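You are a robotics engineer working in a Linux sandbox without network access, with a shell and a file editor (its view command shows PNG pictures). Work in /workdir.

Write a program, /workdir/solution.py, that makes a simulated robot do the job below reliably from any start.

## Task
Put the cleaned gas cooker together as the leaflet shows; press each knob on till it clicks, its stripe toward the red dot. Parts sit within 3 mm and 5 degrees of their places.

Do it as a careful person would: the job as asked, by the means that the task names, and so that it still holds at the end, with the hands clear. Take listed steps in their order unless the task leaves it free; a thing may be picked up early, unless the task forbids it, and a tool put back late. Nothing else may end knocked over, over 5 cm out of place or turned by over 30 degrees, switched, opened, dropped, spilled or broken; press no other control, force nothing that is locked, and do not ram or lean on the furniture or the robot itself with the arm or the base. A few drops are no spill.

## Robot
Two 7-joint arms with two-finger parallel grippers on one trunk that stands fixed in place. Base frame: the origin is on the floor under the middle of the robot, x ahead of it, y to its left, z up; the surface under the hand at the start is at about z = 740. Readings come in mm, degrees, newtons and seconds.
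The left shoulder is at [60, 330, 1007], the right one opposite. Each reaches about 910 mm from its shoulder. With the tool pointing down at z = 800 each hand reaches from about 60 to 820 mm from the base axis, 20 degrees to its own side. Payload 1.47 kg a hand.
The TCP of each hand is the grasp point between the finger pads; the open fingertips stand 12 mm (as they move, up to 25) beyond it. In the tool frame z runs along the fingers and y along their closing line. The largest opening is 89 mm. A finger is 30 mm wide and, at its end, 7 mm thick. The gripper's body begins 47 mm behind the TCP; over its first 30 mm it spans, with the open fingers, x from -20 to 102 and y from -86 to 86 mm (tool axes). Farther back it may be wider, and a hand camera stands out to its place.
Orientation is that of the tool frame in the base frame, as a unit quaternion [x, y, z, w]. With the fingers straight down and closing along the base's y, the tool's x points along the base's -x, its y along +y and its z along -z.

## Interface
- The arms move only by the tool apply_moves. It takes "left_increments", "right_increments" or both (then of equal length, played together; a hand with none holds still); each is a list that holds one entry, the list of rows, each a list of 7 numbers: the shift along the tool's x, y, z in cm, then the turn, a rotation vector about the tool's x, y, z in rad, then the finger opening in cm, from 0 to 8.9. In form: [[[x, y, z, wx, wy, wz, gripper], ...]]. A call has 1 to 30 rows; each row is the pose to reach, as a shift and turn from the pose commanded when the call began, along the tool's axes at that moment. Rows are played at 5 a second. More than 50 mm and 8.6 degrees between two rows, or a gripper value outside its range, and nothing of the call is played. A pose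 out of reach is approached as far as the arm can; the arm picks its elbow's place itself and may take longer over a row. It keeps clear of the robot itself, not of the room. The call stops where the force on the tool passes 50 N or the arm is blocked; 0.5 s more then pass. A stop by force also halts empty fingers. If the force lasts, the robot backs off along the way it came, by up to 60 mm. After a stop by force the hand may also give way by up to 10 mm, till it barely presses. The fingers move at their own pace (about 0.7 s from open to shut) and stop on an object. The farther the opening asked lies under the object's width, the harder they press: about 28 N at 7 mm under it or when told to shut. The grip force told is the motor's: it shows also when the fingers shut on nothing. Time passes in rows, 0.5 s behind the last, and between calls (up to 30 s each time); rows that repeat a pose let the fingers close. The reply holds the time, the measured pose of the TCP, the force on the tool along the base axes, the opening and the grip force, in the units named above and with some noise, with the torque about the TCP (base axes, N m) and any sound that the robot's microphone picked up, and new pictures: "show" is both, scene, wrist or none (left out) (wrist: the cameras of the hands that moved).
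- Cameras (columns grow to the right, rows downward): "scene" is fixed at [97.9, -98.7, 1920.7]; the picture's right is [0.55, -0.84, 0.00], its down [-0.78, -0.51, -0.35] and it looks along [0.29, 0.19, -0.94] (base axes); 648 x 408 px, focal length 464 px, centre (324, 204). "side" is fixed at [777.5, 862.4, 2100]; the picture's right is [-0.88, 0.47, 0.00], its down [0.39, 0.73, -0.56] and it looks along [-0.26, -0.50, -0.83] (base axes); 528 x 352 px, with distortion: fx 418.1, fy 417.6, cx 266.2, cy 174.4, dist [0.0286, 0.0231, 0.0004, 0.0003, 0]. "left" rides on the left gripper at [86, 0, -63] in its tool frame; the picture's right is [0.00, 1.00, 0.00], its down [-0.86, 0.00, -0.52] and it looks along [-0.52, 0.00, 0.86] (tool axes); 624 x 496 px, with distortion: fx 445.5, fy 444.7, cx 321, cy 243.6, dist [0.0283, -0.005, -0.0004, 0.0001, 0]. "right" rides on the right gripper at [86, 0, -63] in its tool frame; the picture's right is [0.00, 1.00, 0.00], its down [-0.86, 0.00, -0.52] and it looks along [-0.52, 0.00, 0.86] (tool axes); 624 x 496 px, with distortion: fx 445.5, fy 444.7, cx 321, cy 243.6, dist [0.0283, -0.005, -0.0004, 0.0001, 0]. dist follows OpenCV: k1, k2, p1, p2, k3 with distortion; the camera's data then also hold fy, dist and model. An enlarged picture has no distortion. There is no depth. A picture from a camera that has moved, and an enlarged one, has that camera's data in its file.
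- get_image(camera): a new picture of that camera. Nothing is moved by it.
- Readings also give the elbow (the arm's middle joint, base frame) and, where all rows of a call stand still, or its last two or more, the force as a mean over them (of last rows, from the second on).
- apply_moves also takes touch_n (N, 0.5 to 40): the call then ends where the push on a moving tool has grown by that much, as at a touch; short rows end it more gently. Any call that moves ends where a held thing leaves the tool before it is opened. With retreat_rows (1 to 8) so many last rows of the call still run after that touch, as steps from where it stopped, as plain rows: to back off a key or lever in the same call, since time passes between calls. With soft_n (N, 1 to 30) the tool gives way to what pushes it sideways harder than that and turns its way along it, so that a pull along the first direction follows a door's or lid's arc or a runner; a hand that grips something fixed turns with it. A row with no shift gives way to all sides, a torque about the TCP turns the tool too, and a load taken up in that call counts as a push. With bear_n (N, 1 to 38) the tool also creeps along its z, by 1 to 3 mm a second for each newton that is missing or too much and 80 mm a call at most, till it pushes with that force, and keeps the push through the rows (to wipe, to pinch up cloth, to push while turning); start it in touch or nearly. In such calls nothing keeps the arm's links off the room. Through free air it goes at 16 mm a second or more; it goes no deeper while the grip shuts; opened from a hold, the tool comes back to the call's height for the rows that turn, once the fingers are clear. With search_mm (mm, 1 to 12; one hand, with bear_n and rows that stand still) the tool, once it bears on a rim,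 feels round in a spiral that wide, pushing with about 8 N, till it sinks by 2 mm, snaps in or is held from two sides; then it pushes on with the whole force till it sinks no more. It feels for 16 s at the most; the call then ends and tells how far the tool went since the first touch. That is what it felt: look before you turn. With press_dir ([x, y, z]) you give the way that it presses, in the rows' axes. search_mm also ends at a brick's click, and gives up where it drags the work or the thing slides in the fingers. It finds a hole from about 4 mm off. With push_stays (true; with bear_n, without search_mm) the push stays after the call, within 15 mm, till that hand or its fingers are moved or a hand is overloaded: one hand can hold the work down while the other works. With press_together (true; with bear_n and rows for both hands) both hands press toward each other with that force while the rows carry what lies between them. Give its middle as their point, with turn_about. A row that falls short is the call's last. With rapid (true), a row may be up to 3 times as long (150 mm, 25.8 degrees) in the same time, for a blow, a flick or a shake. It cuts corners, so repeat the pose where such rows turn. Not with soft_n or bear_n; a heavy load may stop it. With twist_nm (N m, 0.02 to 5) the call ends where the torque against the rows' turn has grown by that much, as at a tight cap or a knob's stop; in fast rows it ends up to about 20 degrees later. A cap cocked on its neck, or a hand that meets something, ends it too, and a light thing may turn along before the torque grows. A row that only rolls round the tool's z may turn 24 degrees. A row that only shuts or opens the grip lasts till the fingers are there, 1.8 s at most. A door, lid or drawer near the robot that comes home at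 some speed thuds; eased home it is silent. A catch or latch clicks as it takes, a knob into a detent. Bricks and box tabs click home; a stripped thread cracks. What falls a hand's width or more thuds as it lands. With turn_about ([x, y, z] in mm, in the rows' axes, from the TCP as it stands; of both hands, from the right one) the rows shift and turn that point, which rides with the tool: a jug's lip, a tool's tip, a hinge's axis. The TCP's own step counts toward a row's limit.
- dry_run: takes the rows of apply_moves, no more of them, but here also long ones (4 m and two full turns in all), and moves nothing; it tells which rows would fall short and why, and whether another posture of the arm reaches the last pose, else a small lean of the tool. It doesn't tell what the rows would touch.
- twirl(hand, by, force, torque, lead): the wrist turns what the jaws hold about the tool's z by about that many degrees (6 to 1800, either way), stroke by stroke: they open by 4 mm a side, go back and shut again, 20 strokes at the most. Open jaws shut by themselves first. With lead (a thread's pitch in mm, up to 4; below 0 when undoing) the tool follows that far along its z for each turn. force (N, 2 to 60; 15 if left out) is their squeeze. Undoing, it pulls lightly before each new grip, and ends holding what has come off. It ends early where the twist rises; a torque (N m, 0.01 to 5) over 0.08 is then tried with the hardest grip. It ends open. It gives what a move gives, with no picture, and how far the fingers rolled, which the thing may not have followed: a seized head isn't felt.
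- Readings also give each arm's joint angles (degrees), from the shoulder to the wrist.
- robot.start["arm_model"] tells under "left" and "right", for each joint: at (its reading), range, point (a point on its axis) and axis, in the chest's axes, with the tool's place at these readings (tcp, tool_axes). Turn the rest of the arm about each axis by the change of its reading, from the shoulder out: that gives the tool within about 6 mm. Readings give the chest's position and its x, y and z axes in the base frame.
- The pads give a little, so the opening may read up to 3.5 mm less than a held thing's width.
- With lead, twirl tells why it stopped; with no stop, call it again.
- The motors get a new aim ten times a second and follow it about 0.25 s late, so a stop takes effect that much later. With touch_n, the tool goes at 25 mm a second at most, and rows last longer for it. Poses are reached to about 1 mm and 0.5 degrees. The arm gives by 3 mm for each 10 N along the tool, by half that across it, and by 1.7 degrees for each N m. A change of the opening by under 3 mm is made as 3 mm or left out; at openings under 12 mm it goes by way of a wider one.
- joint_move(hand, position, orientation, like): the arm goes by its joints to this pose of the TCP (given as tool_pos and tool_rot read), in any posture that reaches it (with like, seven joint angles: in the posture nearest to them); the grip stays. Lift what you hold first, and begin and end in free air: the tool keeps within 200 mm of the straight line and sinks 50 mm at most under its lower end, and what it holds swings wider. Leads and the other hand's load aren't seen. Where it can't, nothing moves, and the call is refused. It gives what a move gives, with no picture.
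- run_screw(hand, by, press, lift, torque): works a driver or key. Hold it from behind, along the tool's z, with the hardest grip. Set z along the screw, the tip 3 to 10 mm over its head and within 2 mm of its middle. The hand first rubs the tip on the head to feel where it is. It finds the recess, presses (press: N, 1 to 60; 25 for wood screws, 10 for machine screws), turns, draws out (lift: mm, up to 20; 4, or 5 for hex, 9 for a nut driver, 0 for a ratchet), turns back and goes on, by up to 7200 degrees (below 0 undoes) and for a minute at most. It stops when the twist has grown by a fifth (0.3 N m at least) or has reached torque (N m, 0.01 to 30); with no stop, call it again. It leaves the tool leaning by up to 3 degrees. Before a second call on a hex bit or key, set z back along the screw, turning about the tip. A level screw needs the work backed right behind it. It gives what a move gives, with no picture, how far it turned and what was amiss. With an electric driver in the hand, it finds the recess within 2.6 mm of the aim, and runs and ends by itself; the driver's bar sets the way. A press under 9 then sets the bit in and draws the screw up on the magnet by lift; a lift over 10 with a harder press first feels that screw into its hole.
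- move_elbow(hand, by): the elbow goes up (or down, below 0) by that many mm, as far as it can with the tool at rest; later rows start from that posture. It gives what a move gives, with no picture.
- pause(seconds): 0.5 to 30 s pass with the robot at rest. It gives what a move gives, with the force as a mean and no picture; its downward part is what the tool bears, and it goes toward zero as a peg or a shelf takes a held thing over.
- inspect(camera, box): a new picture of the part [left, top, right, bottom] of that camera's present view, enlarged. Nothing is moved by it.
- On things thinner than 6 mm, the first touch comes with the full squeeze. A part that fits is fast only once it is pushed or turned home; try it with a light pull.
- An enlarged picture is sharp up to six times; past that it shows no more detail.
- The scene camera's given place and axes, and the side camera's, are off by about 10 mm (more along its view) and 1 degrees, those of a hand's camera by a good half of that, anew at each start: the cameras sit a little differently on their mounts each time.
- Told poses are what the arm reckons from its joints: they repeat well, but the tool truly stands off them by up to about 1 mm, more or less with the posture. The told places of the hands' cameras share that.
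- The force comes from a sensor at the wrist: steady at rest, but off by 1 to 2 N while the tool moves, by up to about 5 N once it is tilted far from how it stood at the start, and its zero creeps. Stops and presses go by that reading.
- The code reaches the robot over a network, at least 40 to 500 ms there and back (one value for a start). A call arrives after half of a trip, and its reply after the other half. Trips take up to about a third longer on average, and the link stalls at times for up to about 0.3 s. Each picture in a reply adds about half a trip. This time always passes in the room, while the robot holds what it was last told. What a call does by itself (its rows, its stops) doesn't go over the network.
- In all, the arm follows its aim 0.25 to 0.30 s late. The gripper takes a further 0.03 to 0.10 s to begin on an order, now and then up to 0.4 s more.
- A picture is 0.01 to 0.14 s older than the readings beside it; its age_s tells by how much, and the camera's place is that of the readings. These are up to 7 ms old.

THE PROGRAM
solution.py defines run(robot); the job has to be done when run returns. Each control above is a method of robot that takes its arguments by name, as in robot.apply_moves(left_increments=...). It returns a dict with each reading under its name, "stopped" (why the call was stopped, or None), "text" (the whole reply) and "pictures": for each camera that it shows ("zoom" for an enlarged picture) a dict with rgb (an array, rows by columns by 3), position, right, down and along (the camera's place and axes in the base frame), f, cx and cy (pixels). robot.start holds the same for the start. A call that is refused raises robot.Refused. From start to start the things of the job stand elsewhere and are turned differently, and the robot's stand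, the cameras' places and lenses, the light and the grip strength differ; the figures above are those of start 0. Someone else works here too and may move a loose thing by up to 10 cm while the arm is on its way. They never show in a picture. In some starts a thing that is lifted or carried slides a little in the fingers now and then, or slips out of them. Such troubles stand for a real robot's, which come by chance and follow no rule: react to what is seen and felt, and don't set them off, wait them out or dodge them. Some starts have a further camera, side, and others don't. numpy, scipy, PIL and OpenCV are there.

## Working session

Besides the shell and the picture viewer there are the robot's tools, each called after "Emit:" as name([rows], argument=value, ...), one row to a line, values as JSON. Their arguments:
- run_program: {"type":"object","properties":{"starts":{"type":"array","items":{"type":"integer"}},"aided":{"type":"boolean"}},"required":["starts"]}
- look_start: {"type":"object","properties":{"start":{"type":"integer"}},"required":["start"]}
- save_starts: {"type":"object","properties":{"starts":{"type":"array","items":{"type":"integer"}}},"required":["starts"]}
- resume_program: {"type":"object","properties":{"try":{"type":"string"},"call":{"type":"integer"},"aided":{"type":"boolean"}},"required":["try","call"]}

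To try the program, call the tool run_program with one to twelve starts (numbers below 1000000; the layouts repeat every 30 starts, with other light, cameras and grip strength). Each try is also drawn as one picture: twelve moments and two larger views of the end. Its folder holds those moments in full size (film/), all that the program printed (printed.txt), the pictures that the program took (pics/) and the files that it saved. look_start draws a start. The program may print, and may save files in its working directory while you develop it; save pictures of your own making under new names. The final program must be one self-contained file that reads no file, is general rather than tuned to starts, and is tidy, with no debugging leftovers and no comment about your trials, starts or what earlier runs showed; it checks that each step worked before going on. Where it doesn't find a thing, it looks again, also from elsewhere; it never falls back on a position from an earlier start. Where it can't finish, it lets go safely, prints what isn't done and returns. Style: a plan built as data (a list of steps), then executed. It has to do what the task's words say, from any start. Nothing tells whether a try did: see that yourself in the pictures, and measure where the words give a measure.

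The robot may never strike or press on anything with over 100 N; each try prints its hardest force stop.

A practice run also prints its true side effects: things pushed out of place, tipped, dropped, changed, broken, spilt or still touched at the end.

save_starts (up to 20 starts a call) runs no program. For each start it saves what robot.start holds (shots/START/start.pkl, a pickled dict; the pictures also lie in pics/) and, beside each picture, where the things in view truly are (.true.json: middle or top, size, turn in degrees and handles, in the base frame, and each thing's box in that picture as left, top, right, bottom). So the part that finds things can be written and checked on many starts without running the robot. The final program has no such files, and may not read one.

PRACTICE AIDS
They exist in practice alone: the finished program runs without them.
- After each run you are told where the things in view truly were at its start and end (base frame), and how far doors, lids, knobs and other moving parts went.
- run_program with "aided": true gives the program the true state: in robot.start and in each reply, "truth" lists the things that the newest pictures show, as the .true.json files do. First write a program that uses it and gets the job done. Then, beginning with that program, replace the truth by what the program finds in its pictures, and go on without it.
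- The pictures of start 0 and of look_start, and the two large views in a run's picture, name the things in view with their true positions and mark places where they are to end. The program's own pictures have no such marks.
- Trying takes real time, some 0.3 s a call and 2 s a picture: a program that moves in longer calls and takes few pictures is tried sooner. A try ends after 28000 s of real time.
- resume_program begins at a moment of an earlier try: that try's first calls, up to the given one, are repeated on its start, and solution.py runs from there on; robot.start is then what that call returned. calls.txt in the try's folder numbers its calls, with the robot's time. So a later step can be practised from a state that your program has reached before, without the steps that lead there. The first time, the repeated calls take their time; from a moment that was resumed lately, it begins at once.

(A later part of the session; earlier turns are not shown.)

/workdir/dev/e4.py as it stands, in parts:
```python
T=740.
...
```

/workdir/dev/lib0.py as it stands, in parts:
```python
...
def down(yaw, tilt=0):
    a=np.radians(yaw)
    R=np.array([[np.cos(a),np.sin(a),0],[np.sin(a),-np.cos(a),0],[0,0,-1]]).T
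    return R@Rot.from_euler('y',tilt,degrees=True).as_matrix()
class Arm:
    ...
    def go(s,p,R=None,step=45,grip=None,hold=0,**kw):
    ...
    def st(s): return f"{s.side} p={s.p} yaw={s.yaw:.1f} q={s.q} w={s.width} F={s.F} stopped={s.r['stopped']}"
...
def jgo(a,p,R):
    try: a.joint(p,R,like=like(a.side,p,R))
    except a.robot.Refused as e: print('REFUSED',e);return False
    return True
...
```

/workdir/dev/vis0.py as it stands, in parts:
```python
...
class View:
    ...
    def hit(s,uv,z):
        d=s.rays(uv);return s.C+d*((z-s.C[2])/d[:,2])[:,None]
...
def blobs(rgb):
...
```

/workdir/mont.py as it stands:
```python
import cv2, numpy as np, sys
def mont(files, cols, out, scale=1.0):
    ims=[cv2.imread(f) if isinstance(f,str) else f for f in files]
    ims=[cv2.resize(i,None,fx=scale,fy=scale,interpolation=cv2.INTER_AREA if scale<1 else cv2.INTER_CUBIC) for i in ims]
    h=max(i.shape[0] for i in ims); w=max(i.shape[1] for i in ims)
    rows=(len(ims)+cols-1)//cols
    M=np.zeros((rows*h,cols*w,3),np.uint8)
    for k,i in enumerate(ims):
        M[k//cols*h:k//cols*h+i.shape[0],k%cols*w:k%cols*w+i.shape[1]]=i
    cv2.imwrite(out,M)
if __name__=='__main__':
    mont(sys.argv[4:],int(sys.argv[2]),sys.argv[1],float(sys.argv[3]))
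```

Emit:
run_program(starts=[0])

```text
start 0: the program ran to its end; ended at 517 s after 365 calls; force stops 0; side effects: none; picture: runs/006_start0/film.png
truly, at the start (base frame, mm): small drip bowl middle [495.0, 347.0, 747.0], turned -126.0 degrees; brass mixing tube middle [382.0, 255.0, 756.0], turned 70.0 degrees; small burner crown middle [542.0, -425.0, 753.0], turned 146.0 degrees; small burner cap middle [381.0, -400.0, 748.0], turned -67.0 degrees; pan support middle [738.0, 374.0, 770.0], turned 72.0 degrees; chrome knob ring middle [371.0, 144.0, 744.0], turned -14.0 degrees; large drip bowl middle [420.0, -262.0, 747.0], turned -128.0 degrees; brass mixing tube middle [348.0, -127.0, 756.0], turned 137.0 degrees; large burner crown middle [478.0, 570.0, 753.0], turned 82.0 degrees; large burner cap middle [391.0, 613.0, 748.0], turned 156.0 degrees; pan support middle [702.0, -338.0, 770.0], turned -28.0 degrees; chrome knob ring middle [370.0, -68.0, 744.0], turned -90.0 degrees; gas knob middle [374.0, 80.0, 753.0], turned -1.0 degrees; gas knob middle [368.0, -5.0, 753.0], turned 7.0 degrees; two-ring gas cooker middle [555.0, 50.0, 782.0], turned -90.0 degrees
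truly, at the end (base frame, mm): small drip bowl middle [573.0, 151.0, 813.0], turned -125.0 degrees; brass mixing tube middle [573.0, 150.0, 824.0], turned 71.0 degrees; small burner crown middle [475.0, -424.0, 753.0], turned 146.0 degrees; small burner cap middle [572.0, 150.0, 841.0], turned -66.0 degrees; pan support middle [573.0, 151.0, 832.0], turned 90.0 degrees; chrome knob ring middle [461.0, 150.0, 806.0], turned -4.0 degrees; large drip bowl middle [574.0, -49.0, 813.0], turned -128.0 degrees; brass mixing tube middle [573.0, -50.0, 824.0], turned 137.0 degrees; large burner crown middle [573.0, -50.0, 830.0], turned 79.0 degrees; large burner cap middle [573.0, -50.0, 844.0], turned 155.0 degrees; pan support middle [573.0, -49.0, 832.0], turned 0.0 degrees; chrome knob ring middle [460.0, -50.0, 806.0], turned -90.0 degrees; gas knob middle [461.0, 150.0, 824.0], turned -90.0 degrees; gas knob middle [461.0, -50.0, 824.0], turned -90.0 degrees
 9 (left hand): the force on the tool changed  []
10 [ 0.5 -0.2  2. ] [-3.5  1.9  8.5] None : [[1.0, 0.0, 0.0002], [0.0, 1.0, 0.0], [-0.0002, 0.0, 1.0]] ["left joints allow a turn about the tool's z of", 'chest position', 'chest axes', 'pictures']
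20 [-0.1  0.   1. ] [-9.5  4.8 19.7] None : [[1.0, 0.0, 0.0005], [0.0, 1.0, 0.0], [-0.0005, 0.0, 1.0]]
heard: snap ['chest position', 'chest axes', 'heard', 'pictures']
30 [-0.1  0.   1. ] [-12.9   6.4  29.1] None : [[1.0, 0.0, 0.0008], [0.0, 1.0, 0.0], [-0.0008, 0.0, 1.0]] ["left joints allow a turn about the tool's z of", 'chest position', 'chest axes', 'pictures']
  open [ 0.5 -0.1  0. ]
pan down [ 0.4  0.  -0.2] [-0.4 -0.6  0.5] None
  grip 8.0 27.6 [-0.3 -0.7  1.4] [ 0.4  0.  -0.3]
  up 8.0 [-0.4 -0.6 -3. ] [0.16, 0.08, 0.01] None
 hover [-0.3 -0.7  9.9] right p=[522.2 -50.7 882.4] yaw=0.0 q=[30.2, 18.4, 1.0, 107.7, -0.3, 54.0, 31.3] w=8.0 F=[-0.2 -0.4 -2.6] stopped=None
pan seat [ 0.7  0.3 -0.4] [-0.1 -0.5 -1.5] 8.0 stopped in row 8 (right hand): the force on the tool changed []
  open [-0.1 -0.5  0.5]
ring down [0.5 0.2 0.2] [-0.1 -0.5  0.6] None
  grip 48.0 27.9 [-0.2 -0.4  0.8] [0.5 0.3 0.3]
  up 48.0 [-0.2 -0.3  0.5] [0.05, -0.02, 0.0] None
 hover [-0.5  0.  22.1] right p=[460.  -50.  848.3] yaw=180.0 q=[35.0, 12.5, 0.0, 122.4, -0.1, 45.1, -144.9] w=48.0 F=[-0.2 -0.4  0.6] stopped=None
ring seat [0.4 0.2 0.6] [-0.3 -0.4  0.9] 48.0 stopped in row 14 (right hand): the force on the tool change []
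  open [-0.5 -0.4  0.6]
knob down [ 0.1 -0.4  0.6] [-0.2 -0.5  0.7] None
  grip 12.0 28.4 [-0.2 -0.5  0.7] [ 0.1 -0.4  0.6]
  up 12.0 [-0.2 -0.8  0.7] [0.11, -0.02, 0.0] None
 hover [-0.2  0.1 14.1] right p=[460.3 -49.9 860.9] yaw=-0.2 q=[36.4, 11.3, -1.5, 121.6, 0.8, 47.0, 34.6] w=12.0 F=[-0.3 -0.7  0.5] stopped=None
knob seat [0.1 0.3 2.3] [-0.4 -0.9  1.3] 12.0 stopped in row 9 (right hand): the force on the tool changed []
10 [0.3 0.4 2.1] [-3.8 -3.3 10.6] None : [[1.0, 0.0, 0.0002], [0.0, 1.0, 0.0], [-0.0002, 0.0, 1.0]] ["right joints allow a turn about the tool's z of", 'chest position', 'chest axes', 'pictures']
20 [0.1 0.  1.1] [-9.1 -7.1 19.1] None : [[1.0, 0.0, 0.0005], [0.0, 1.0, 0.0001], [-0.0005, -0.0001, 1.0]]
heard: snap ['chest position', 'chest axes', 'heard', 'pictures']
30 [0.1 0.  1.1] [-13.4 -10.2  30.2] None : [[1.0, 0.0, 0.0007], [0.0, 1.0, 0.0002], [-0.0007, -0.0002, 1.0]] ["right joints allow a turn about the tool's z of", 'chest position', 'chest axes', 'pictures']
  open [-0.3 -0.9  0.7]
```

```bash
cd /workdir; head -72 runs/006_start0/printed.txt | cut -c1-170; python3 - <<'E'
import pickle,cv2,sys,numpy as np
sys.path.insert(0,'/workdir')
from mont import mont
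L=pickle.load(open('/workdir/runs/006_start0/log.pkl','rb'))
def lab(l):
    a=np.ascontiguousarray(l['pic']['rgb'][...,::-1]);cv2.putText(a,l['tag'],(5,25),0,0.9,(0,255,255),2);return a
sel=[l for l in L if l['tag'].split()[1]!='seated']
idx=[0,1,6,7,9,10,11]
mont([lab(sel[4*i+j]) for i in [0,1,6,7] for j in range(4)],4,'/workdir/v/a.png',0.75)
mont([lab(sel[4*i+j]) for i in [4,8,9,10] for j in range(4)],4,'/workdir/v/b.png',0.75)
E
```

```text
bowlS down [ 0.8 -0.6  0.1] [ 0.1 -0.1 -0.2] None
  grip 5.2 26.3 [ 0.2 -0.1 -0.2] [ 0.8 -0.5  0.1]
  up 5.2 [ 0.1 -0.2 -0.8] [0.02, 0.03, 0.0] None
 hover [-0.5  0.2 23.9] left p=[572.  209.5 858.5] yaw=180.0 q=[-15.7, 20.6, 17.6, 115.5, 40.7, 52.1, 153.1] w=5.2 F=[ 0.  -0.3 -0.6] stopped=None
bowlS seat [ 0.5  0.1 -0.1] [ 0.3 -0.4  0.2] 5.2 stopped in row 15 (left hand): the force on the tool changed []
  open [ 0.1 -0.3 -0.2]
tube down [0.1 0.2 0.1] [ 0.1 -0.1  0. ] None
  grip 19.6 27.8 [ 0.1 -0.3  0.4] [0.3 0.1 0.2]
  up 19.6 [ 0.  -0.1 -0.4] [0.03, 0.0, -0.01] None
 hover [ 0.3 -0.1 20.1] left p=[572.8 149.9 873.6] yaw=90.1 q=[19.4, 19.5, -0.1, 107.7, 0.3, 52.6, 109.1] w=19.6 F=[ 0.1  0.  -0.4] stopped=None
tube seat [-0.1  0.1  0.2] [-0.3  0.   0.4] 19.6 stopped in row 14 (left hand): the force on the tool changed []
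  open [-0.1 -0.2  0.1]
bowlL down [0.5 0.5 0.5] [-0.3  0.7  0.2] None
  grip 4.8 26.2 [-0.6  1.   0.4] [0.3 0.3 0.6]
  up 4.8 [-0.2  0.7 -0.8] [-0.12, -0.02, -0.01] None
REFUSED it found no way there; nothing moved
 hover [ 0.3 -0.8 24. ] right p=[ 572.8 -119.1  858.6] yaw=179.8 q=[20.1, 21.4, -9.9, 113.5, 53.9, 51.9, 154.2] w=4.8 F=[ 0.   0.7 -0.6] stopped=None
bowlL seat [0.7 0.5 0.6] [-0.3  0.3  0.5] 4.8 stopped in row 16 (right hand): the force on the tool change []
  open [-0.3  0.1  0.1]
tube down [-0.5  0.3 -0.2] [ 0.  -0.2  0. ] None
  grip 19.6 27.9 [-0.2 -0.1  0.3] [-0.5  0.3 -0. ]
  up 19.6 [ 0.  -0.2 -0.2] [0.02, 0.0, 0.02] None
 hover [ 0.  -0.8 20.7] right p=[572.5 -50.8 874.2] yaw=-90.0 q=[27.7, 26.9, 0.9, 96.4, -0.1, 56.8, 118.6] w=19.6 F=[-0.1 -0.5 -0.1] stopped=None
tube seat [0.9 0.8 0.3] [ 0.1 -0.3  0.9] 19.6 stopped in row 14 (right hand): the force on the tool change []
  open [-0.1 -0.2  0.5]
crownS down [ 0.3 -0.6 -0.5] [-0.2 -0.3  0.4] None
  grip 30.4 0.0 [-0.3 -0.5  0.5] [ 0.3 -0.5 -0.5]
  up 30.4 [-0.3 -0.3  0.4] [0.04, -0.04, 0.0] None
REFUSED it found no way there; nothing moved
 hover [ 0.6  0.  20.1] right p=[573.1 150.  876.8] yaw=0.3 q=[37.6, 58.1, 13.5, 44.5, -11.7, 78.3, 46.9] w=30.4 F=[-0.1 -0.2  0.8] stopped=None
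crownS seat [-0.4  0.3 -7.5] [ 0.1 -0.9  1.3] 30.4 stopped in row 18 (right hand): the force on the tool change []
  open [ 0.2 -0.6  0.4]
capS down [-0.5  0.3  0.7] [ 0.1 -0.3  0.5] None
  grip 50.8 28.2 [ 0.1 -0.3  0.5] [-0.3  0.3  0. ]
  up 50.8 [ 0.3 -0.3 -0.7] [0.04, 0.07, 0.0] None
REFUSED it found no way there; nothing moved
 hover [ 0.8 -0.3 19.9] right p=[573.3 149.7 887.1] yaw=0.1 q=[35.6, 59.9, 20.3, 40.4, -17.7, 82.0, 48.6] w=50.8 F=[ 0.1 -0.2 -0.4] stopped=None
capS seat [ 0.1  0.5 -4.8] [ 0.4 -0.5  0.9] 50.8 stopped in row 16 (right hand): the force on the tool change []
  open [ 0.2 -0.5  0.4]
crownL down [ 0.3  0.4 -0.3] [0.4 0.1 0. ] None
  grip 58.4 27.8 [ 0.5 -0.1  0.1] [ 0.3  0.4 -0.2]
  up 58.0 [ 0.3 -0.1 -0.7] [0.04, 0.05, -0.01] None
 hover [ 0.2 -0.7 20.2] left p=[572.7 -50.7 875.5] yaw=0.1 q=[36.2, 38.1, 0.5, 78.3, -0.4, 63.8, 36.9] w=58.0 F=[ 0.3 -0.2 -0.6] stopped=None
crownL seat [ 0.6  0.3 -6.7] [-0.1 -0.1  0.2] 58.0 stopped in row 17 (left hand): the force on the tool changed []
  open [ 0.2 -0.1  0. ]
capL down [-0.4  0.7  0.1] [ 0.3 -0.1  0.1] None
  grip 58.4 28.3 [0.5 0.  0.4] [-0.2  0.8  0.5]
  up 58.4 [ 0.4 -0.2 -1. ] [0.06, 0.06, -0.01] None
 hover [-0.3  0.  20. ] left p=[572.2 -50.  885.8] yaw=0.3 q=[36.0, 37.1, 0.9, 78.2, -0.6, 64.6, 37.2] w=58.4 F=[ 0.2  0.  -1. ] stopped=None
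capL seat [ 0.3 -0.5 -1.8] [ 0.4 -0.1  0.3] 58.4 stopped in row 14 (left hand): the force on the tool changed []
  open [0.3 0.1 0.3]
pan down [-0.2 -0.2 -0.1] [ 0.4 -0.1  0.3] None
  grip 8.0 27.8 [ 0.3 -0.4  2.2] [-0.1 -0.4  0.1]
  up 8.0 [ 0.5  0.  -2.9] [0.08, 0.23, -0.03] None
 hover [ 0.3 -0.3 10.1] left p=[522.8 149.7 882.6] yaw=0.2 q=[20.3, 10.5, 1.1, 118.6, -0.4, 50.6, 21.9] w=8.0 F=[ 0.5 -0.1 -2.9] stopped=None
pan seat [-0.8  0.4  0.2] [ 0.5  0.2 -1.7] 8.0 stopped in row 9 (left hand): the force on the tool changed  []
  open [0.5 0.1 0.1]
ring down [ 0.7 -0.1  0.5] [ 0.6 -0.2  0. ] None
  grip 48.0 27.8 [ 0.6 -0.2  0.4] [ 0.7 -0.1  0.7]
  up 48.0 [ 0.4 -0.1 -0.2] [0.03, 0.07, 0.0] None
 hover [-0.3  0.2 22.1] left p=[460.2 150.2 848.3] yaw=-179.9 q=[29.0, 4.3, -4.8, 133.3, 0.5, 42.4, -156.1] w=48.0 F=[ 0.4  0.  -0.1] stopped=None
ring seat [0.5 0.5 0.6] [0.3 0.  0.6] 48.0 stopped in row 14 (left hand): the force on the tool changed []
  open [ 0.3 -0.1 -0.1]
knob down [-0.1 -0.2  0.3] [0.6 0.  0. ] None
  grip 12.0 28.0 [0.6 0.  0.1] [-0.1 -0.2  0.3]
  up 12.0 [ 0.5 -0.1 -0.2] [0.03, 0.08, 0.0] None
 hover [-0.8 -0.5 13.8] left p=[459.7 149.5 860.6] yaw=0.1 q=[31.3, 2.9, -7.0, 132.5, 0.5, 44.6, 24.0] w=12.0 F=[ 0.5 -0.1 -0.2] stopped=None
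knob seat [0.2 0.  2.2] [0.2 0.2 0.1] 12.0 stopped in row 9 (left hand): the force on the tool changed  []
10 [ 0.5 -0.2  2. ] [-3.5  1.9  8.5] None : [[1.0, 0.0, 0.0002], [0.0, 1.0, 0.0], [-0.0002, 0.0, 1.0]] ["left joints allow a turn about the tool's z of", 'chest position'
20 [-0.1  0.   1. ] [-9.5  4.8 19.7] None : [[1.0, 0.0, 0.0005], [0.0, 1.0, 0.0], [-0.0005, 0.0, 1.0]]
heard: snap ['chest position', 'chest axes', 'heard', 'pictures']
30 [-0.1  0.   1. ] [-12.9   6.4  29.1] None : [[1.0, 0.0, 0.0008], [0.0, 1.0, 0.0], [-0.0008, 0.0, 1.0]] ["left joints allow a turn about the tool's z of", 'chest positi
```

View /workdir/v/a.png

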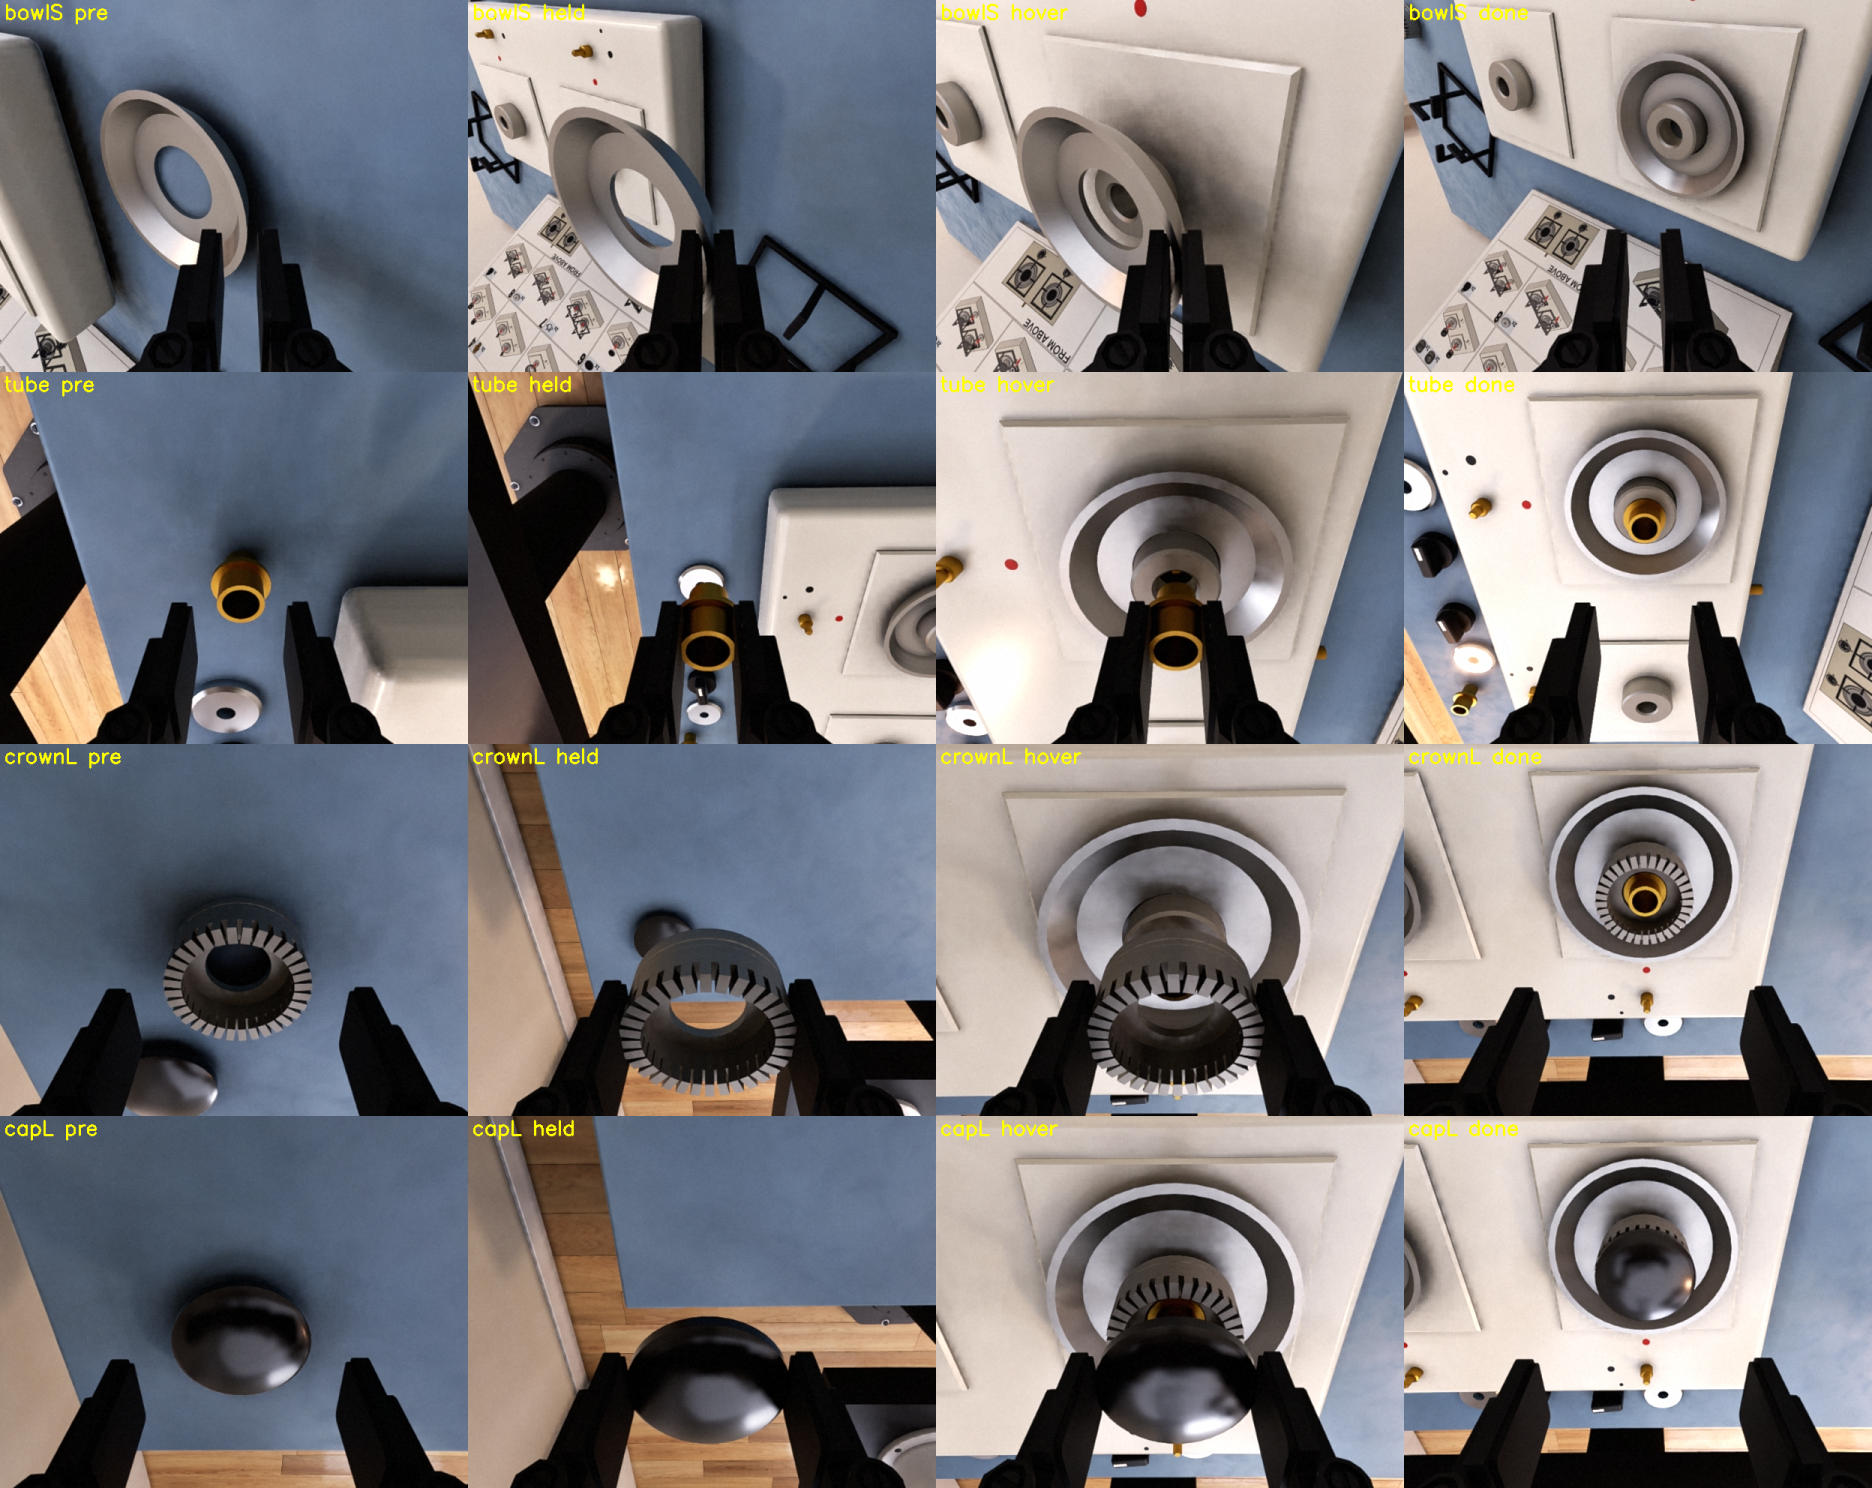

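View /workdir/v/b.png

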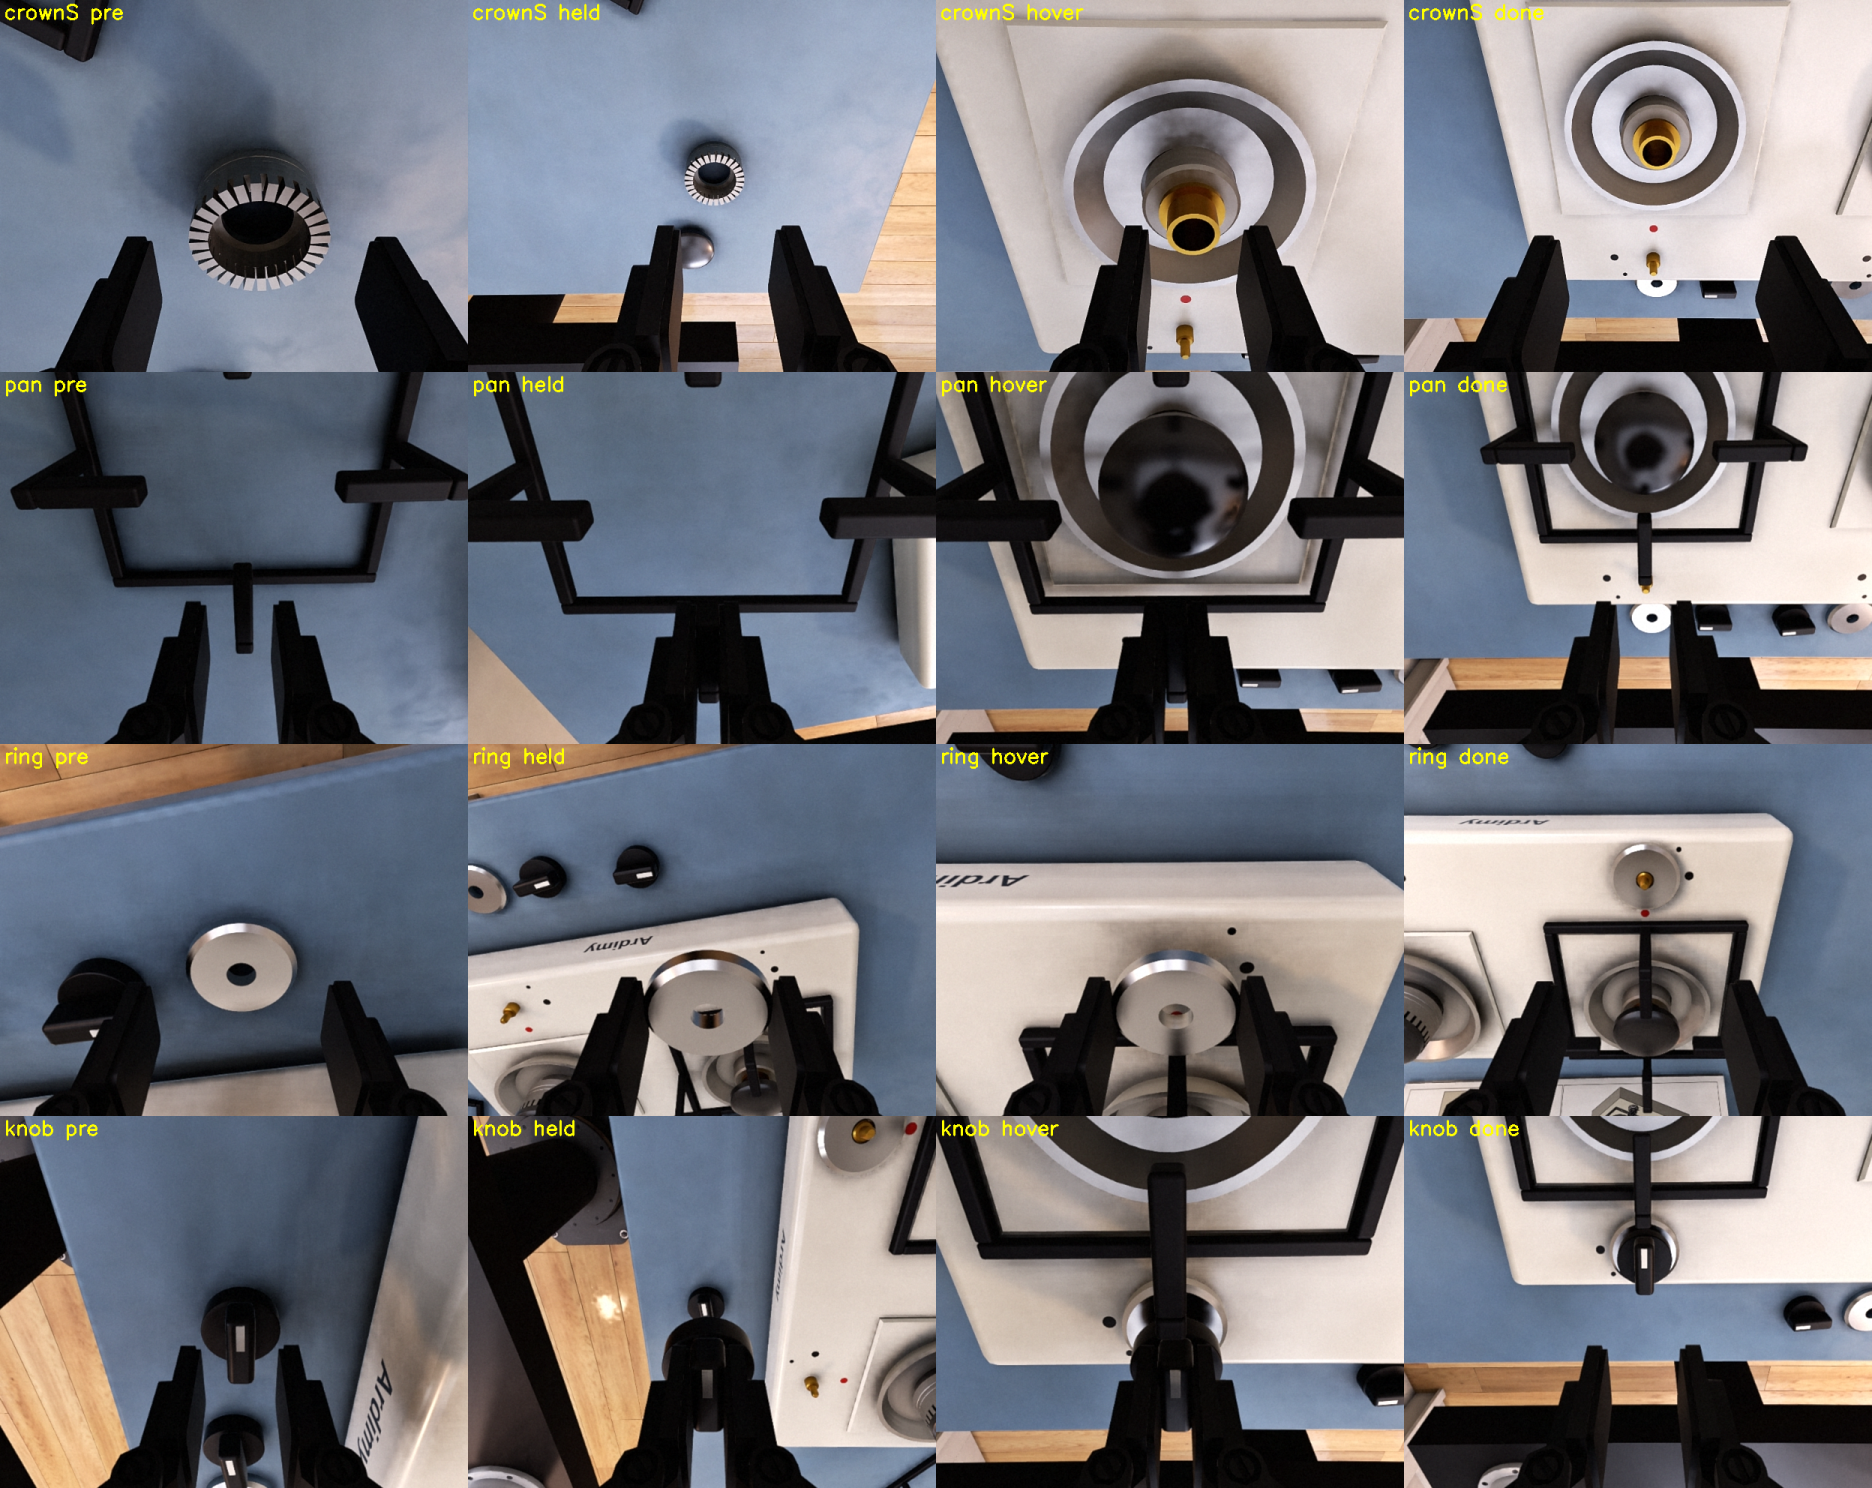

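```bash
cd /workdir; df -h . | tail -1; python3 - <<'E'
import pickle,numpy as np
from scipy.spatial.transform import Rotation as Rot
L=pickle.load(open('/workdir/runs/006_start0/log.pkl','rb'))
for side in ('left','right'):
    A=np.array([np.r_[l['R'].T@(l['pic']['position']-l['p']),l['R'].T@l['pic']['along']] for l in L if l['side']==side])
    print(side,np.median(A,0).round(4),A.std(0).round(3))
for s in range(8):
    d=pickle.load(open(f'shots/{s}/start.pkl','rb'))
    for side in ('left','right'):
        R=Rot.from_quat(d[side+'_tool_rot']).as_matrix();p=d['pictures'][side]
        print(s,side,(R.T@(p['position']-d[side+'_tool_pos'])).round(1),(R.T@p['along']).round(3),p['f'],p['cx'],p['cy'],end=' | ')
    print()
E
python3 mont.py v/a.png 5 0.6 $(for i in 1 2 3 4 5 7 8 10 12 13 14 15 16 17 19; do echo shots/$i/pics/000_right.png; done)
```

```text
/dev/vda        252G  1.7G   80G   3% /
left [ 8.60261e+01  7.40000e-02 -6.28727e+01 -5.17300e-01  3.00000e-04
  8.55700e-01] [0.263 0.365 0.171 0.001 0.001 0.   ]
right [ 8.66263e+01 -6.28200e-01 -6.31991e+01 -5.17100e-01  4.00000e-04
  8.56000e-01] [0.801 0.709 0.202 0.001 0.001 0.   ]
0 left [ 86.2  -0.1 -62.9] [-0.518  0.001  0.856] 445.5 321.0 243.6 | 0 right [ 85.2   0.6 -63.5] [-0.517  0.002  0.856] 445.5 321.0 243.6 | 
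1 left [ 86.4   0.2 -63. ] [-0.516 -0.001  0.856] 445.5 321.0 243.6 | 1 right [ 85.8  -1.2 -63.4] [-0.518 -0.001  0.856] 445.5 321.0 243.6 | 
2 left [ 85.8  -0.8 -63. ] [-0.516  0.     0.856] 445.5 321.0 243.6 | 2 right [ 86.4   1.  -63.3] [-0.516  0.001  0.857] 445.5 321.0 243.6 | 
3 left [ 85.7   0.2 -62.8] [-0.519 -0.001  0.855] 445.5 321.0 243.6 | 3 right [ 87.3  -0.  -63.5] [-0.518  0.     0.855] 445.5 321.0 243.6 | 
4 left [ 85.7  -0.5 -62.9] [-0.517 -0.001  0.856] 445.5 321.0 243.6 | 4 right [ 86.3   1.8 -63.2] [-0.517 -0.001  0.856] 445.5 321.0 243.6 | 
5 left [ 85.9  -0.5 -62.9] [-0.516 -0.     0.856] 445.5 321.0 243.6 | 5 right [ 86.2   1.7 -63.5] [-0.517  0.     0.856] 445.5 321.0 243.6 | 
6 left [ 85.8  -0.5 -62.9] [-0.516  0.     0.857] 445.5 321.0 243.6 | 6 right [ 86.3   1.1 -63.2] [-0.516 -0.     0.856] 445.5 321.0 243.6 | 
7 left [ 85.6  -0.4 -63. ] [-0.518 -0.     0.856] 445.5 321.0 243.6 | 7 right [ 86.4   1.2 -63.3] [-0.518  0.001  0.855] 445.5 321.0 243.6 | 
```

View /workdir/v/a.png

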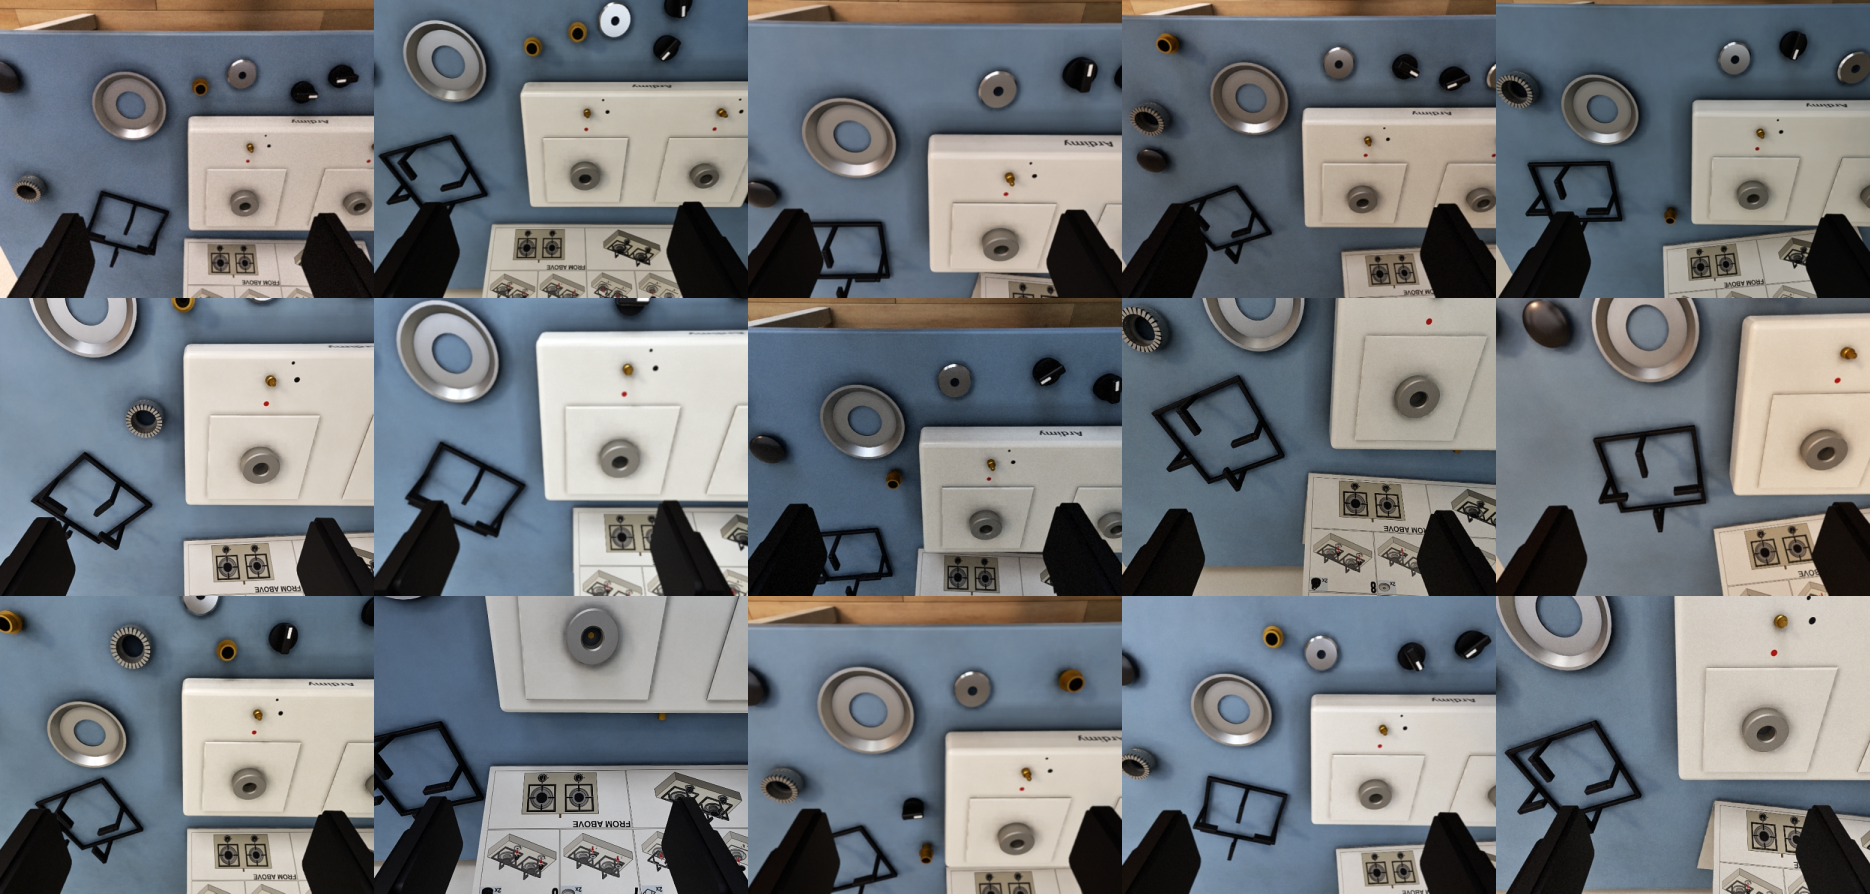

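```bash
cd /workdir/dev; cat > cal1.py <<'E'
from vis0 import *
import sys
L=pickle.load(open(sys.argv[1],'rb'))
P=np.array([[490,150,802],[460.5,181,802],[441.5,172.8,802],[490,-50,802],[460.5,-19,802],[441.5,-27.2,802]],float)
M=np.array([[0,1,0],[-.8557,0,-.5174],[-.5174,0,.8557]]).T
for side in ('left','right'):
  LL=[l for l in L if l['side']==side]
  if not LL: continue
  for mode in 'ab':
    def mk(l,cal):
        p=dict(l['pic'])
        if mode=='b':
            p['position']=l['p']+l['R']@np.array([86,0,-63.])
        return View(p,cal)
    cal=np.zeros(6)
    B=[blobs(l['pic']['rgb']) for l in LL]
    for gate in (9,4,2):
        obs=[]
        for l,b in zip(LL,B):
            v=mk(l,cal)
            if not len(b):continue
            for j,p in enumerate(P):
                bb=b[b[:,3]==(j%3==0)]
                if not len(bb):continue
                d=np.linalg.norm(v.hit(bb[:,:2],p[2])-p,axis=1)
                if d.min()<gate: obs.append((l,j,bb[d.argmin(),:2]))
        res=lambda x:np.concatenate([(mk(l,x).hit(uv,802)[0]-P[j])[:2] for l,j,uv in obs])
        r=least_squares(res,cal,loss='soft_l1',f_scale=0.5,x_scale='jac');cal=r.x
    print(side,mode,len(obs),np.sqrt(np.mean(r.fun**2)).round(3),cal[:3].round(2),np.degrees(cal[3:]).round(2))
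  for l in LL[::4]: print('   ',l['tag'],l['p'],(l['pic']['position']-l['p']-l['R']@np.array([86,0,-63.])).round(1))
E
python3 cal1.py ../runs/006_start0/log.pkl;python3 cal1.py ../runs/004_start0/log.pkl | head -2
```

```text
left a 46 0.252 [ 1.51 -0.75 -8.71] [-0.07 -0.52  0.55]
left b 46 0.306 [ 1.6  -0.73 -8.82] [-0.04 -0.55  0.55]
    bowlS pre [494.1 421.3 789. ] [-0.3 -0.5  0.3]
    bowlS done [572.7 224.9 950.6] [-0.4 -0.5 -0.2]
    tube seated [572.4 150.1 853.7] [-0.2 -0.4 -0.2]
    crownL hover [572.7 -50.7 875.5] [-0.1 -0.4 -0.2]
    capL held [389.9 614.1 949.6] [ 0.  -0.3 -0.2]
    pan pre [690.5 389.7 835.3] [-0.3 -0.3 -0.1]
    pan done [522.3 150.1 949.6] [ 0.1 -0.2 -0. ]
    ring seated [461.  150.5 826.8] [-0.6 -0.6 -0. ]
    knob hover [459.7 149.5 860.6] [ 0.4 -0.7 -0.1]
right a 27 0.611 [-5.97  2.86  5.77] [-0.42  0.23 -0.13]
right b 39 0.593 [-7.3   1.35  5.36] [-0.59  0.38 -0.05]
    bowlL pre [ 419.3 -345.7  788.3] [0.9 0.5 0.3]
    bowlL done [ 573.4 -133.1  949.9] [0.8 0.4 0.1]
    tube seated [573.4 -49.2 853.8] [0.6 0.3 0.3]
    crownS hover [573.1 150.  876.8] [0.9 0.8 0.1]
    capS held [ 381.  -399.6  949.4] [1.2 0.6 0.2]
    pan pre [ 657.5 -314.4  835.7] [0.9 0.4 0.3]
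    pan done [523.8 -49.6 949.7] [1.  0.6 0.3]
    ring seated [460.9 -49.8 826.8] [0.2 0.6 0.3]
    knob hover [460.3 -49.9 860.9] [1.1 0.8 0.4]
left a 39 0.19 [ 1.78 -0.76 -8.63] [-0.1  -0.56  0.55]
left b 39 0.339 [ 1.77 -0.93 -8.96] [-0.1  -0.53  0.55]
```

```bash
cd /workdir; cat > dev/e5.py <<'E'
def run(robot):
    L=Arm(robot,'left');Rr=Arm(robot,'right')
    jgo(Rr,[300,-600,1050],down(-60));jgo(L,[420,330,950],down(0))
    print(L.st())
    def dry(poses):
        rows=[[*(L.R.T@(np.array(p)-L.p)/10),*Rot.from_matrix(L.R.T@R).as_rotvec(),4.0] for p,R in poses]
        r=robot.dry_run(left_increments=[[[float(v) for v in x] for x in rows]])
        return r['text'].replace('left hand would fall short: ','')
    for d in (260,230,200,170):
        for yaw,tilt in ((0,0),(90,0),(150,0),(0,-20),(90,'r')):
            R=down(yaw,tilt) if tilt!='r' else Rot.from_euler('y',20,degrees=True).as_matrix()@down(yaw)
            print(d,yaw,tilt,dry([([420,330,950],R),([60+d,330,900],R),([60+d,330,830],R),([60+d,330,765],R)])[:170])
    for d in (690,705,720):
        print(d,dry([([60+d,330,900],down(0)),([60+d,330,800],down(0))])[:200])
    for p in ([240,0],[240,-100],[300,-200],[240,150]):
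        for yaw in (0,-90,-170):
            print(p,yaw,dry([([420,200,950],down(yaw/2)),([*p,900],down(yaw)),([*p,765],down(yaw))])[:170])
    L.go([245,330,900],down(0),hold=2);print(L.st())
    L.go([245,330,780],down(0),hold=2);print(L.st());robot.get_image(camera='side')
    L.go([245,330,900],down(0),hold=2);print(L.st())
    L.go([520,150,900],down(0),hold=2);print(L.st())
E
cat dev/lib0.py dev/e5.py > solution.py
```

```text
(no output)
```

Emit:
run_program(starts=[3])

```text
start 3: the program ran to its end; ended at 25 s after 42 calls; force stops 0; side effects: none; picture: runs/007_start3/film.png
truly, at the start (base frame, mm): small drip bowl middle [491.0, 355.0, 747.0], turned 84.0 degrees; brass mixing tube middle [444.0, 242.0, 756.0], turned -88.0 degrees; small burner crown middle [488.0, -490.0, 753.0], turned 144.0 degrees; small burner cap middle [640.0, -409.0, 748.0], turned -63.0 degrees; pan support middle [707.0, 377.0, 770.0], turned -117.0 degrees; chrome knob ring middle [450.0, 187.0, 744.0], turned -177.0 degrees; large drip bowl middle [541.0, -255.0, 747.0], turned -19.0 degrees; brass mixing tube middle [555.0, -423.0, 756.0], turned 106.0 degrees; large burner crown middle [489.0, 506.0, 753.0], turned 106.0 degrees; large burner cap middle [586.0, 529.0, 748.0], turned 172.0 degrees; pan support middle [783.0, -308.0, 770.0], turned -90.0 degrees; chrome knob ring middle [472.0, -64.0, 744.0], turned -122.0 degrees; gas knob middle [453.0, 94.0, 753.0], turned -176.0 degrees; gas knob middle [450.0, 31.0, 753.0], turned 96.0 degrees; two-ring gas cooker middle [655.0, 50.0, 782.0], turned -90.0 degrees
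truly, at the end (base frame, mm): small drip bowl middle [491.0, 355.0, 747.0], turned 84.0 degrees; brass mixing tube middle [444.0, 242.0, 756.0], turned -88.0 degrees; small burner crown middle [488.0, -490.0, 753.0], turned 144.0 degrees; small burner cap middle [640.0, -409.0, 748.0], turned -63.0 degrees; pan support middle [707.0, 377.0, 770.0], turned -117.0 degrees; chrome knob ring middle [450.0, 187.0, 744.0], turned -177.0 degrees; large drip bowl middle [541.0, -255.0, 747.0], turned -19.0 degrees; brass mixing tube middle [555.0, -423.0, 756.0], turned 106.0 degrees; large burner crown middle [489.0, 506.0, 753.0], turned 106.0 degrees; large burner cap middle [586.0, 529.0, 748.0], turned 172.0 degrees; pan support middle [783.0, -308.0, 770.0], turned -90.0 degrees; chrome knob ring middle [472.0, -64.0, 744.0], turned -122.0 degrees; gas knob middle [453.0, 94.0, 753.0], turned -176.0 degrees; gas knob middle [450.0, 31.0, 753.0], turned 96.0 degrees; two-ring gas cooker middle [655.0, 50.0, 782.0], turned -90.0 degrees; gas cooker leaflet middle [963.0, 142.0, 873.0], turned -98.0 degrees
left p=[420.1 330.1 950.2] yaw=0.1 q=[-0.4, -20.0, 0.3, 139.9, 0.3, 60.3, -0.2] w=88.7 F=[ 0.  -0.3 -0.1] stopped=None
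260 0 0 every row is in reach
260 90 0 every row is in reach
260 150 0 every row is in reach
260 0 -20 every row is in reach
260 90 r every row is in reach
230 0 0 every row is in reach
230 90 0 every row is in reach
230 150 0 every row is in reach
230 0 -20 every row is in reach
230 90 r every row is in reach
200 0 0 every row is in reach
200 90 0 every row is in reach
200 150 0 every row is in reach
200 0 -20 every row is in reach
200 90 r every row is in reach
170 0 0 row 4 (row 4: joint 2, 4 at its end (1 is at the shoulder); short by 25.0 mm and 0.0 degrees; another posture of the arm reaches the last pose)
170 90 0 row 4 (row 4: joint 2, 4 at its end (1 is at the shoulder); short by 25.0 mm and 0.0 degrees; another posture of the arm reaches the last pose)
170 150 0 row 3, 4 (row 3: the arm would meet the robot's body; short by 22.0 mm and 0.0 degrees; another posture of the arm reaches the last pose)
170 0 -20 every row is in reach
170 90 r every row is in reach
690 every row is in reach
705 every row is in reach
720 row 1 (row 1: the arm is stretched; short by 10.0 mm and 0.0 degrees; another posture of the arm reaches the last pose)
[240, 0] 0 every row is in reach
[240, 0] -90 every row is in reach
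[240, 0] -170 every row is in reach
[240, -100] 0 every row is in reach
[240, -100] -90 every row is in reach
[240, -100] -170 every row is in reach
[300, -200] 0 every row is in reach
[300, -200] -90 every row is in reach
[300, -200] -170 every row is in reach
[240, 150] 0 every row is in reach
[240, 150] -90 every row is in reach
[240, 150] -170 every row is in reach
left p=[245.2 330.5 898.9] yaw=-0.2 q=[-0.3, -64.3, 0.5, 173.0, 0.2, 71.1, -0.3] w=88.7 F=[ 0.1  0.  -0.1] stopped=None
left p=[243.9 330.  780.3] yaw=-0.1 q=[42.3, -69.6, -72.1, 180.0, -72.2, 69.6, 42.3] w=88.7 F=[-0.1 -0.3 -0.1] stopped=None
left p=[245.7 330.5 900.1] yaw=0.2 q=[48.5, -82.5, -42.2, 168.8, -41.4, 90.7, 41.2] w=88.7 F=[ 0.  -0.2 -0.2] stopped=None
left p=[520.3 149.7 899.7] yaw=-0.2 q=[131.9, -33.0, -100.9, 115.6, -37.3, 63.0, 47.8] w=88.7 F=[-0.3 -0.1 -0.1] stopped=None
```

```bash
cd /workdir; cat runs/007_start3/printed.txt | head -28
```

```text
left p=[420.1 330.1 950.2] yaw=0.1 q=[-0.4, -20.0, 0.3, 139.9, 0.3, 60.3, -0.2] w=88.7 F=[ 0.  -0.3 -0.1] stopped=None
260 0 0 every row is in reach
260 90 0 every row is in reach
260 150 0 every row is in reach
260 0 -20 every row is in reach
260 90 r every row is in reach
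230 0 0 every row is in reach
230 90 0 every row is in reach
230 150 0 every row is in reach
230 0 -20 every row is in reach
230 90 r every row is in reach
200 0 0 every row is in reach
200 90 0 every row is in reach
200 150 0 every row is in reach
200 0 -20 every row is in reach
200 90 r every row is in reach
170 0 0 row 4 (row 4: joint 2, 4 at its end (1 is at the shoulder); short by 25.0 mm and 0.0 degrees; another posture of the arm reaches the last pose)
170 90 0 row 4 (row 4: joint 2, 4 at its end (1 is at the shoulder); short by 25.0 mm and 0.0 degrees; another posture of the arm reaches the last pose)
170 150 0 row 3, 4 (row 3: the arm would meet the robot's body; short by 22.0 mm and 0.0 degrees; another posture of the arm reaches the last pose)
170 0 -20 every row is in reach
170 90 r every row is in reach
690 every row is in reach
705 every row is in reach
720 row 1 (row 1: the arm is stretched; short by 10.0 mm and 0.0 degrees; another posture of the arm reaches the last pose)
[240, 0] 0 every row is in reach
[240, 0] -90 every row is in reach
[240, 0] -170 every row is in reach
[240, -100] 0 every row is in reach
```

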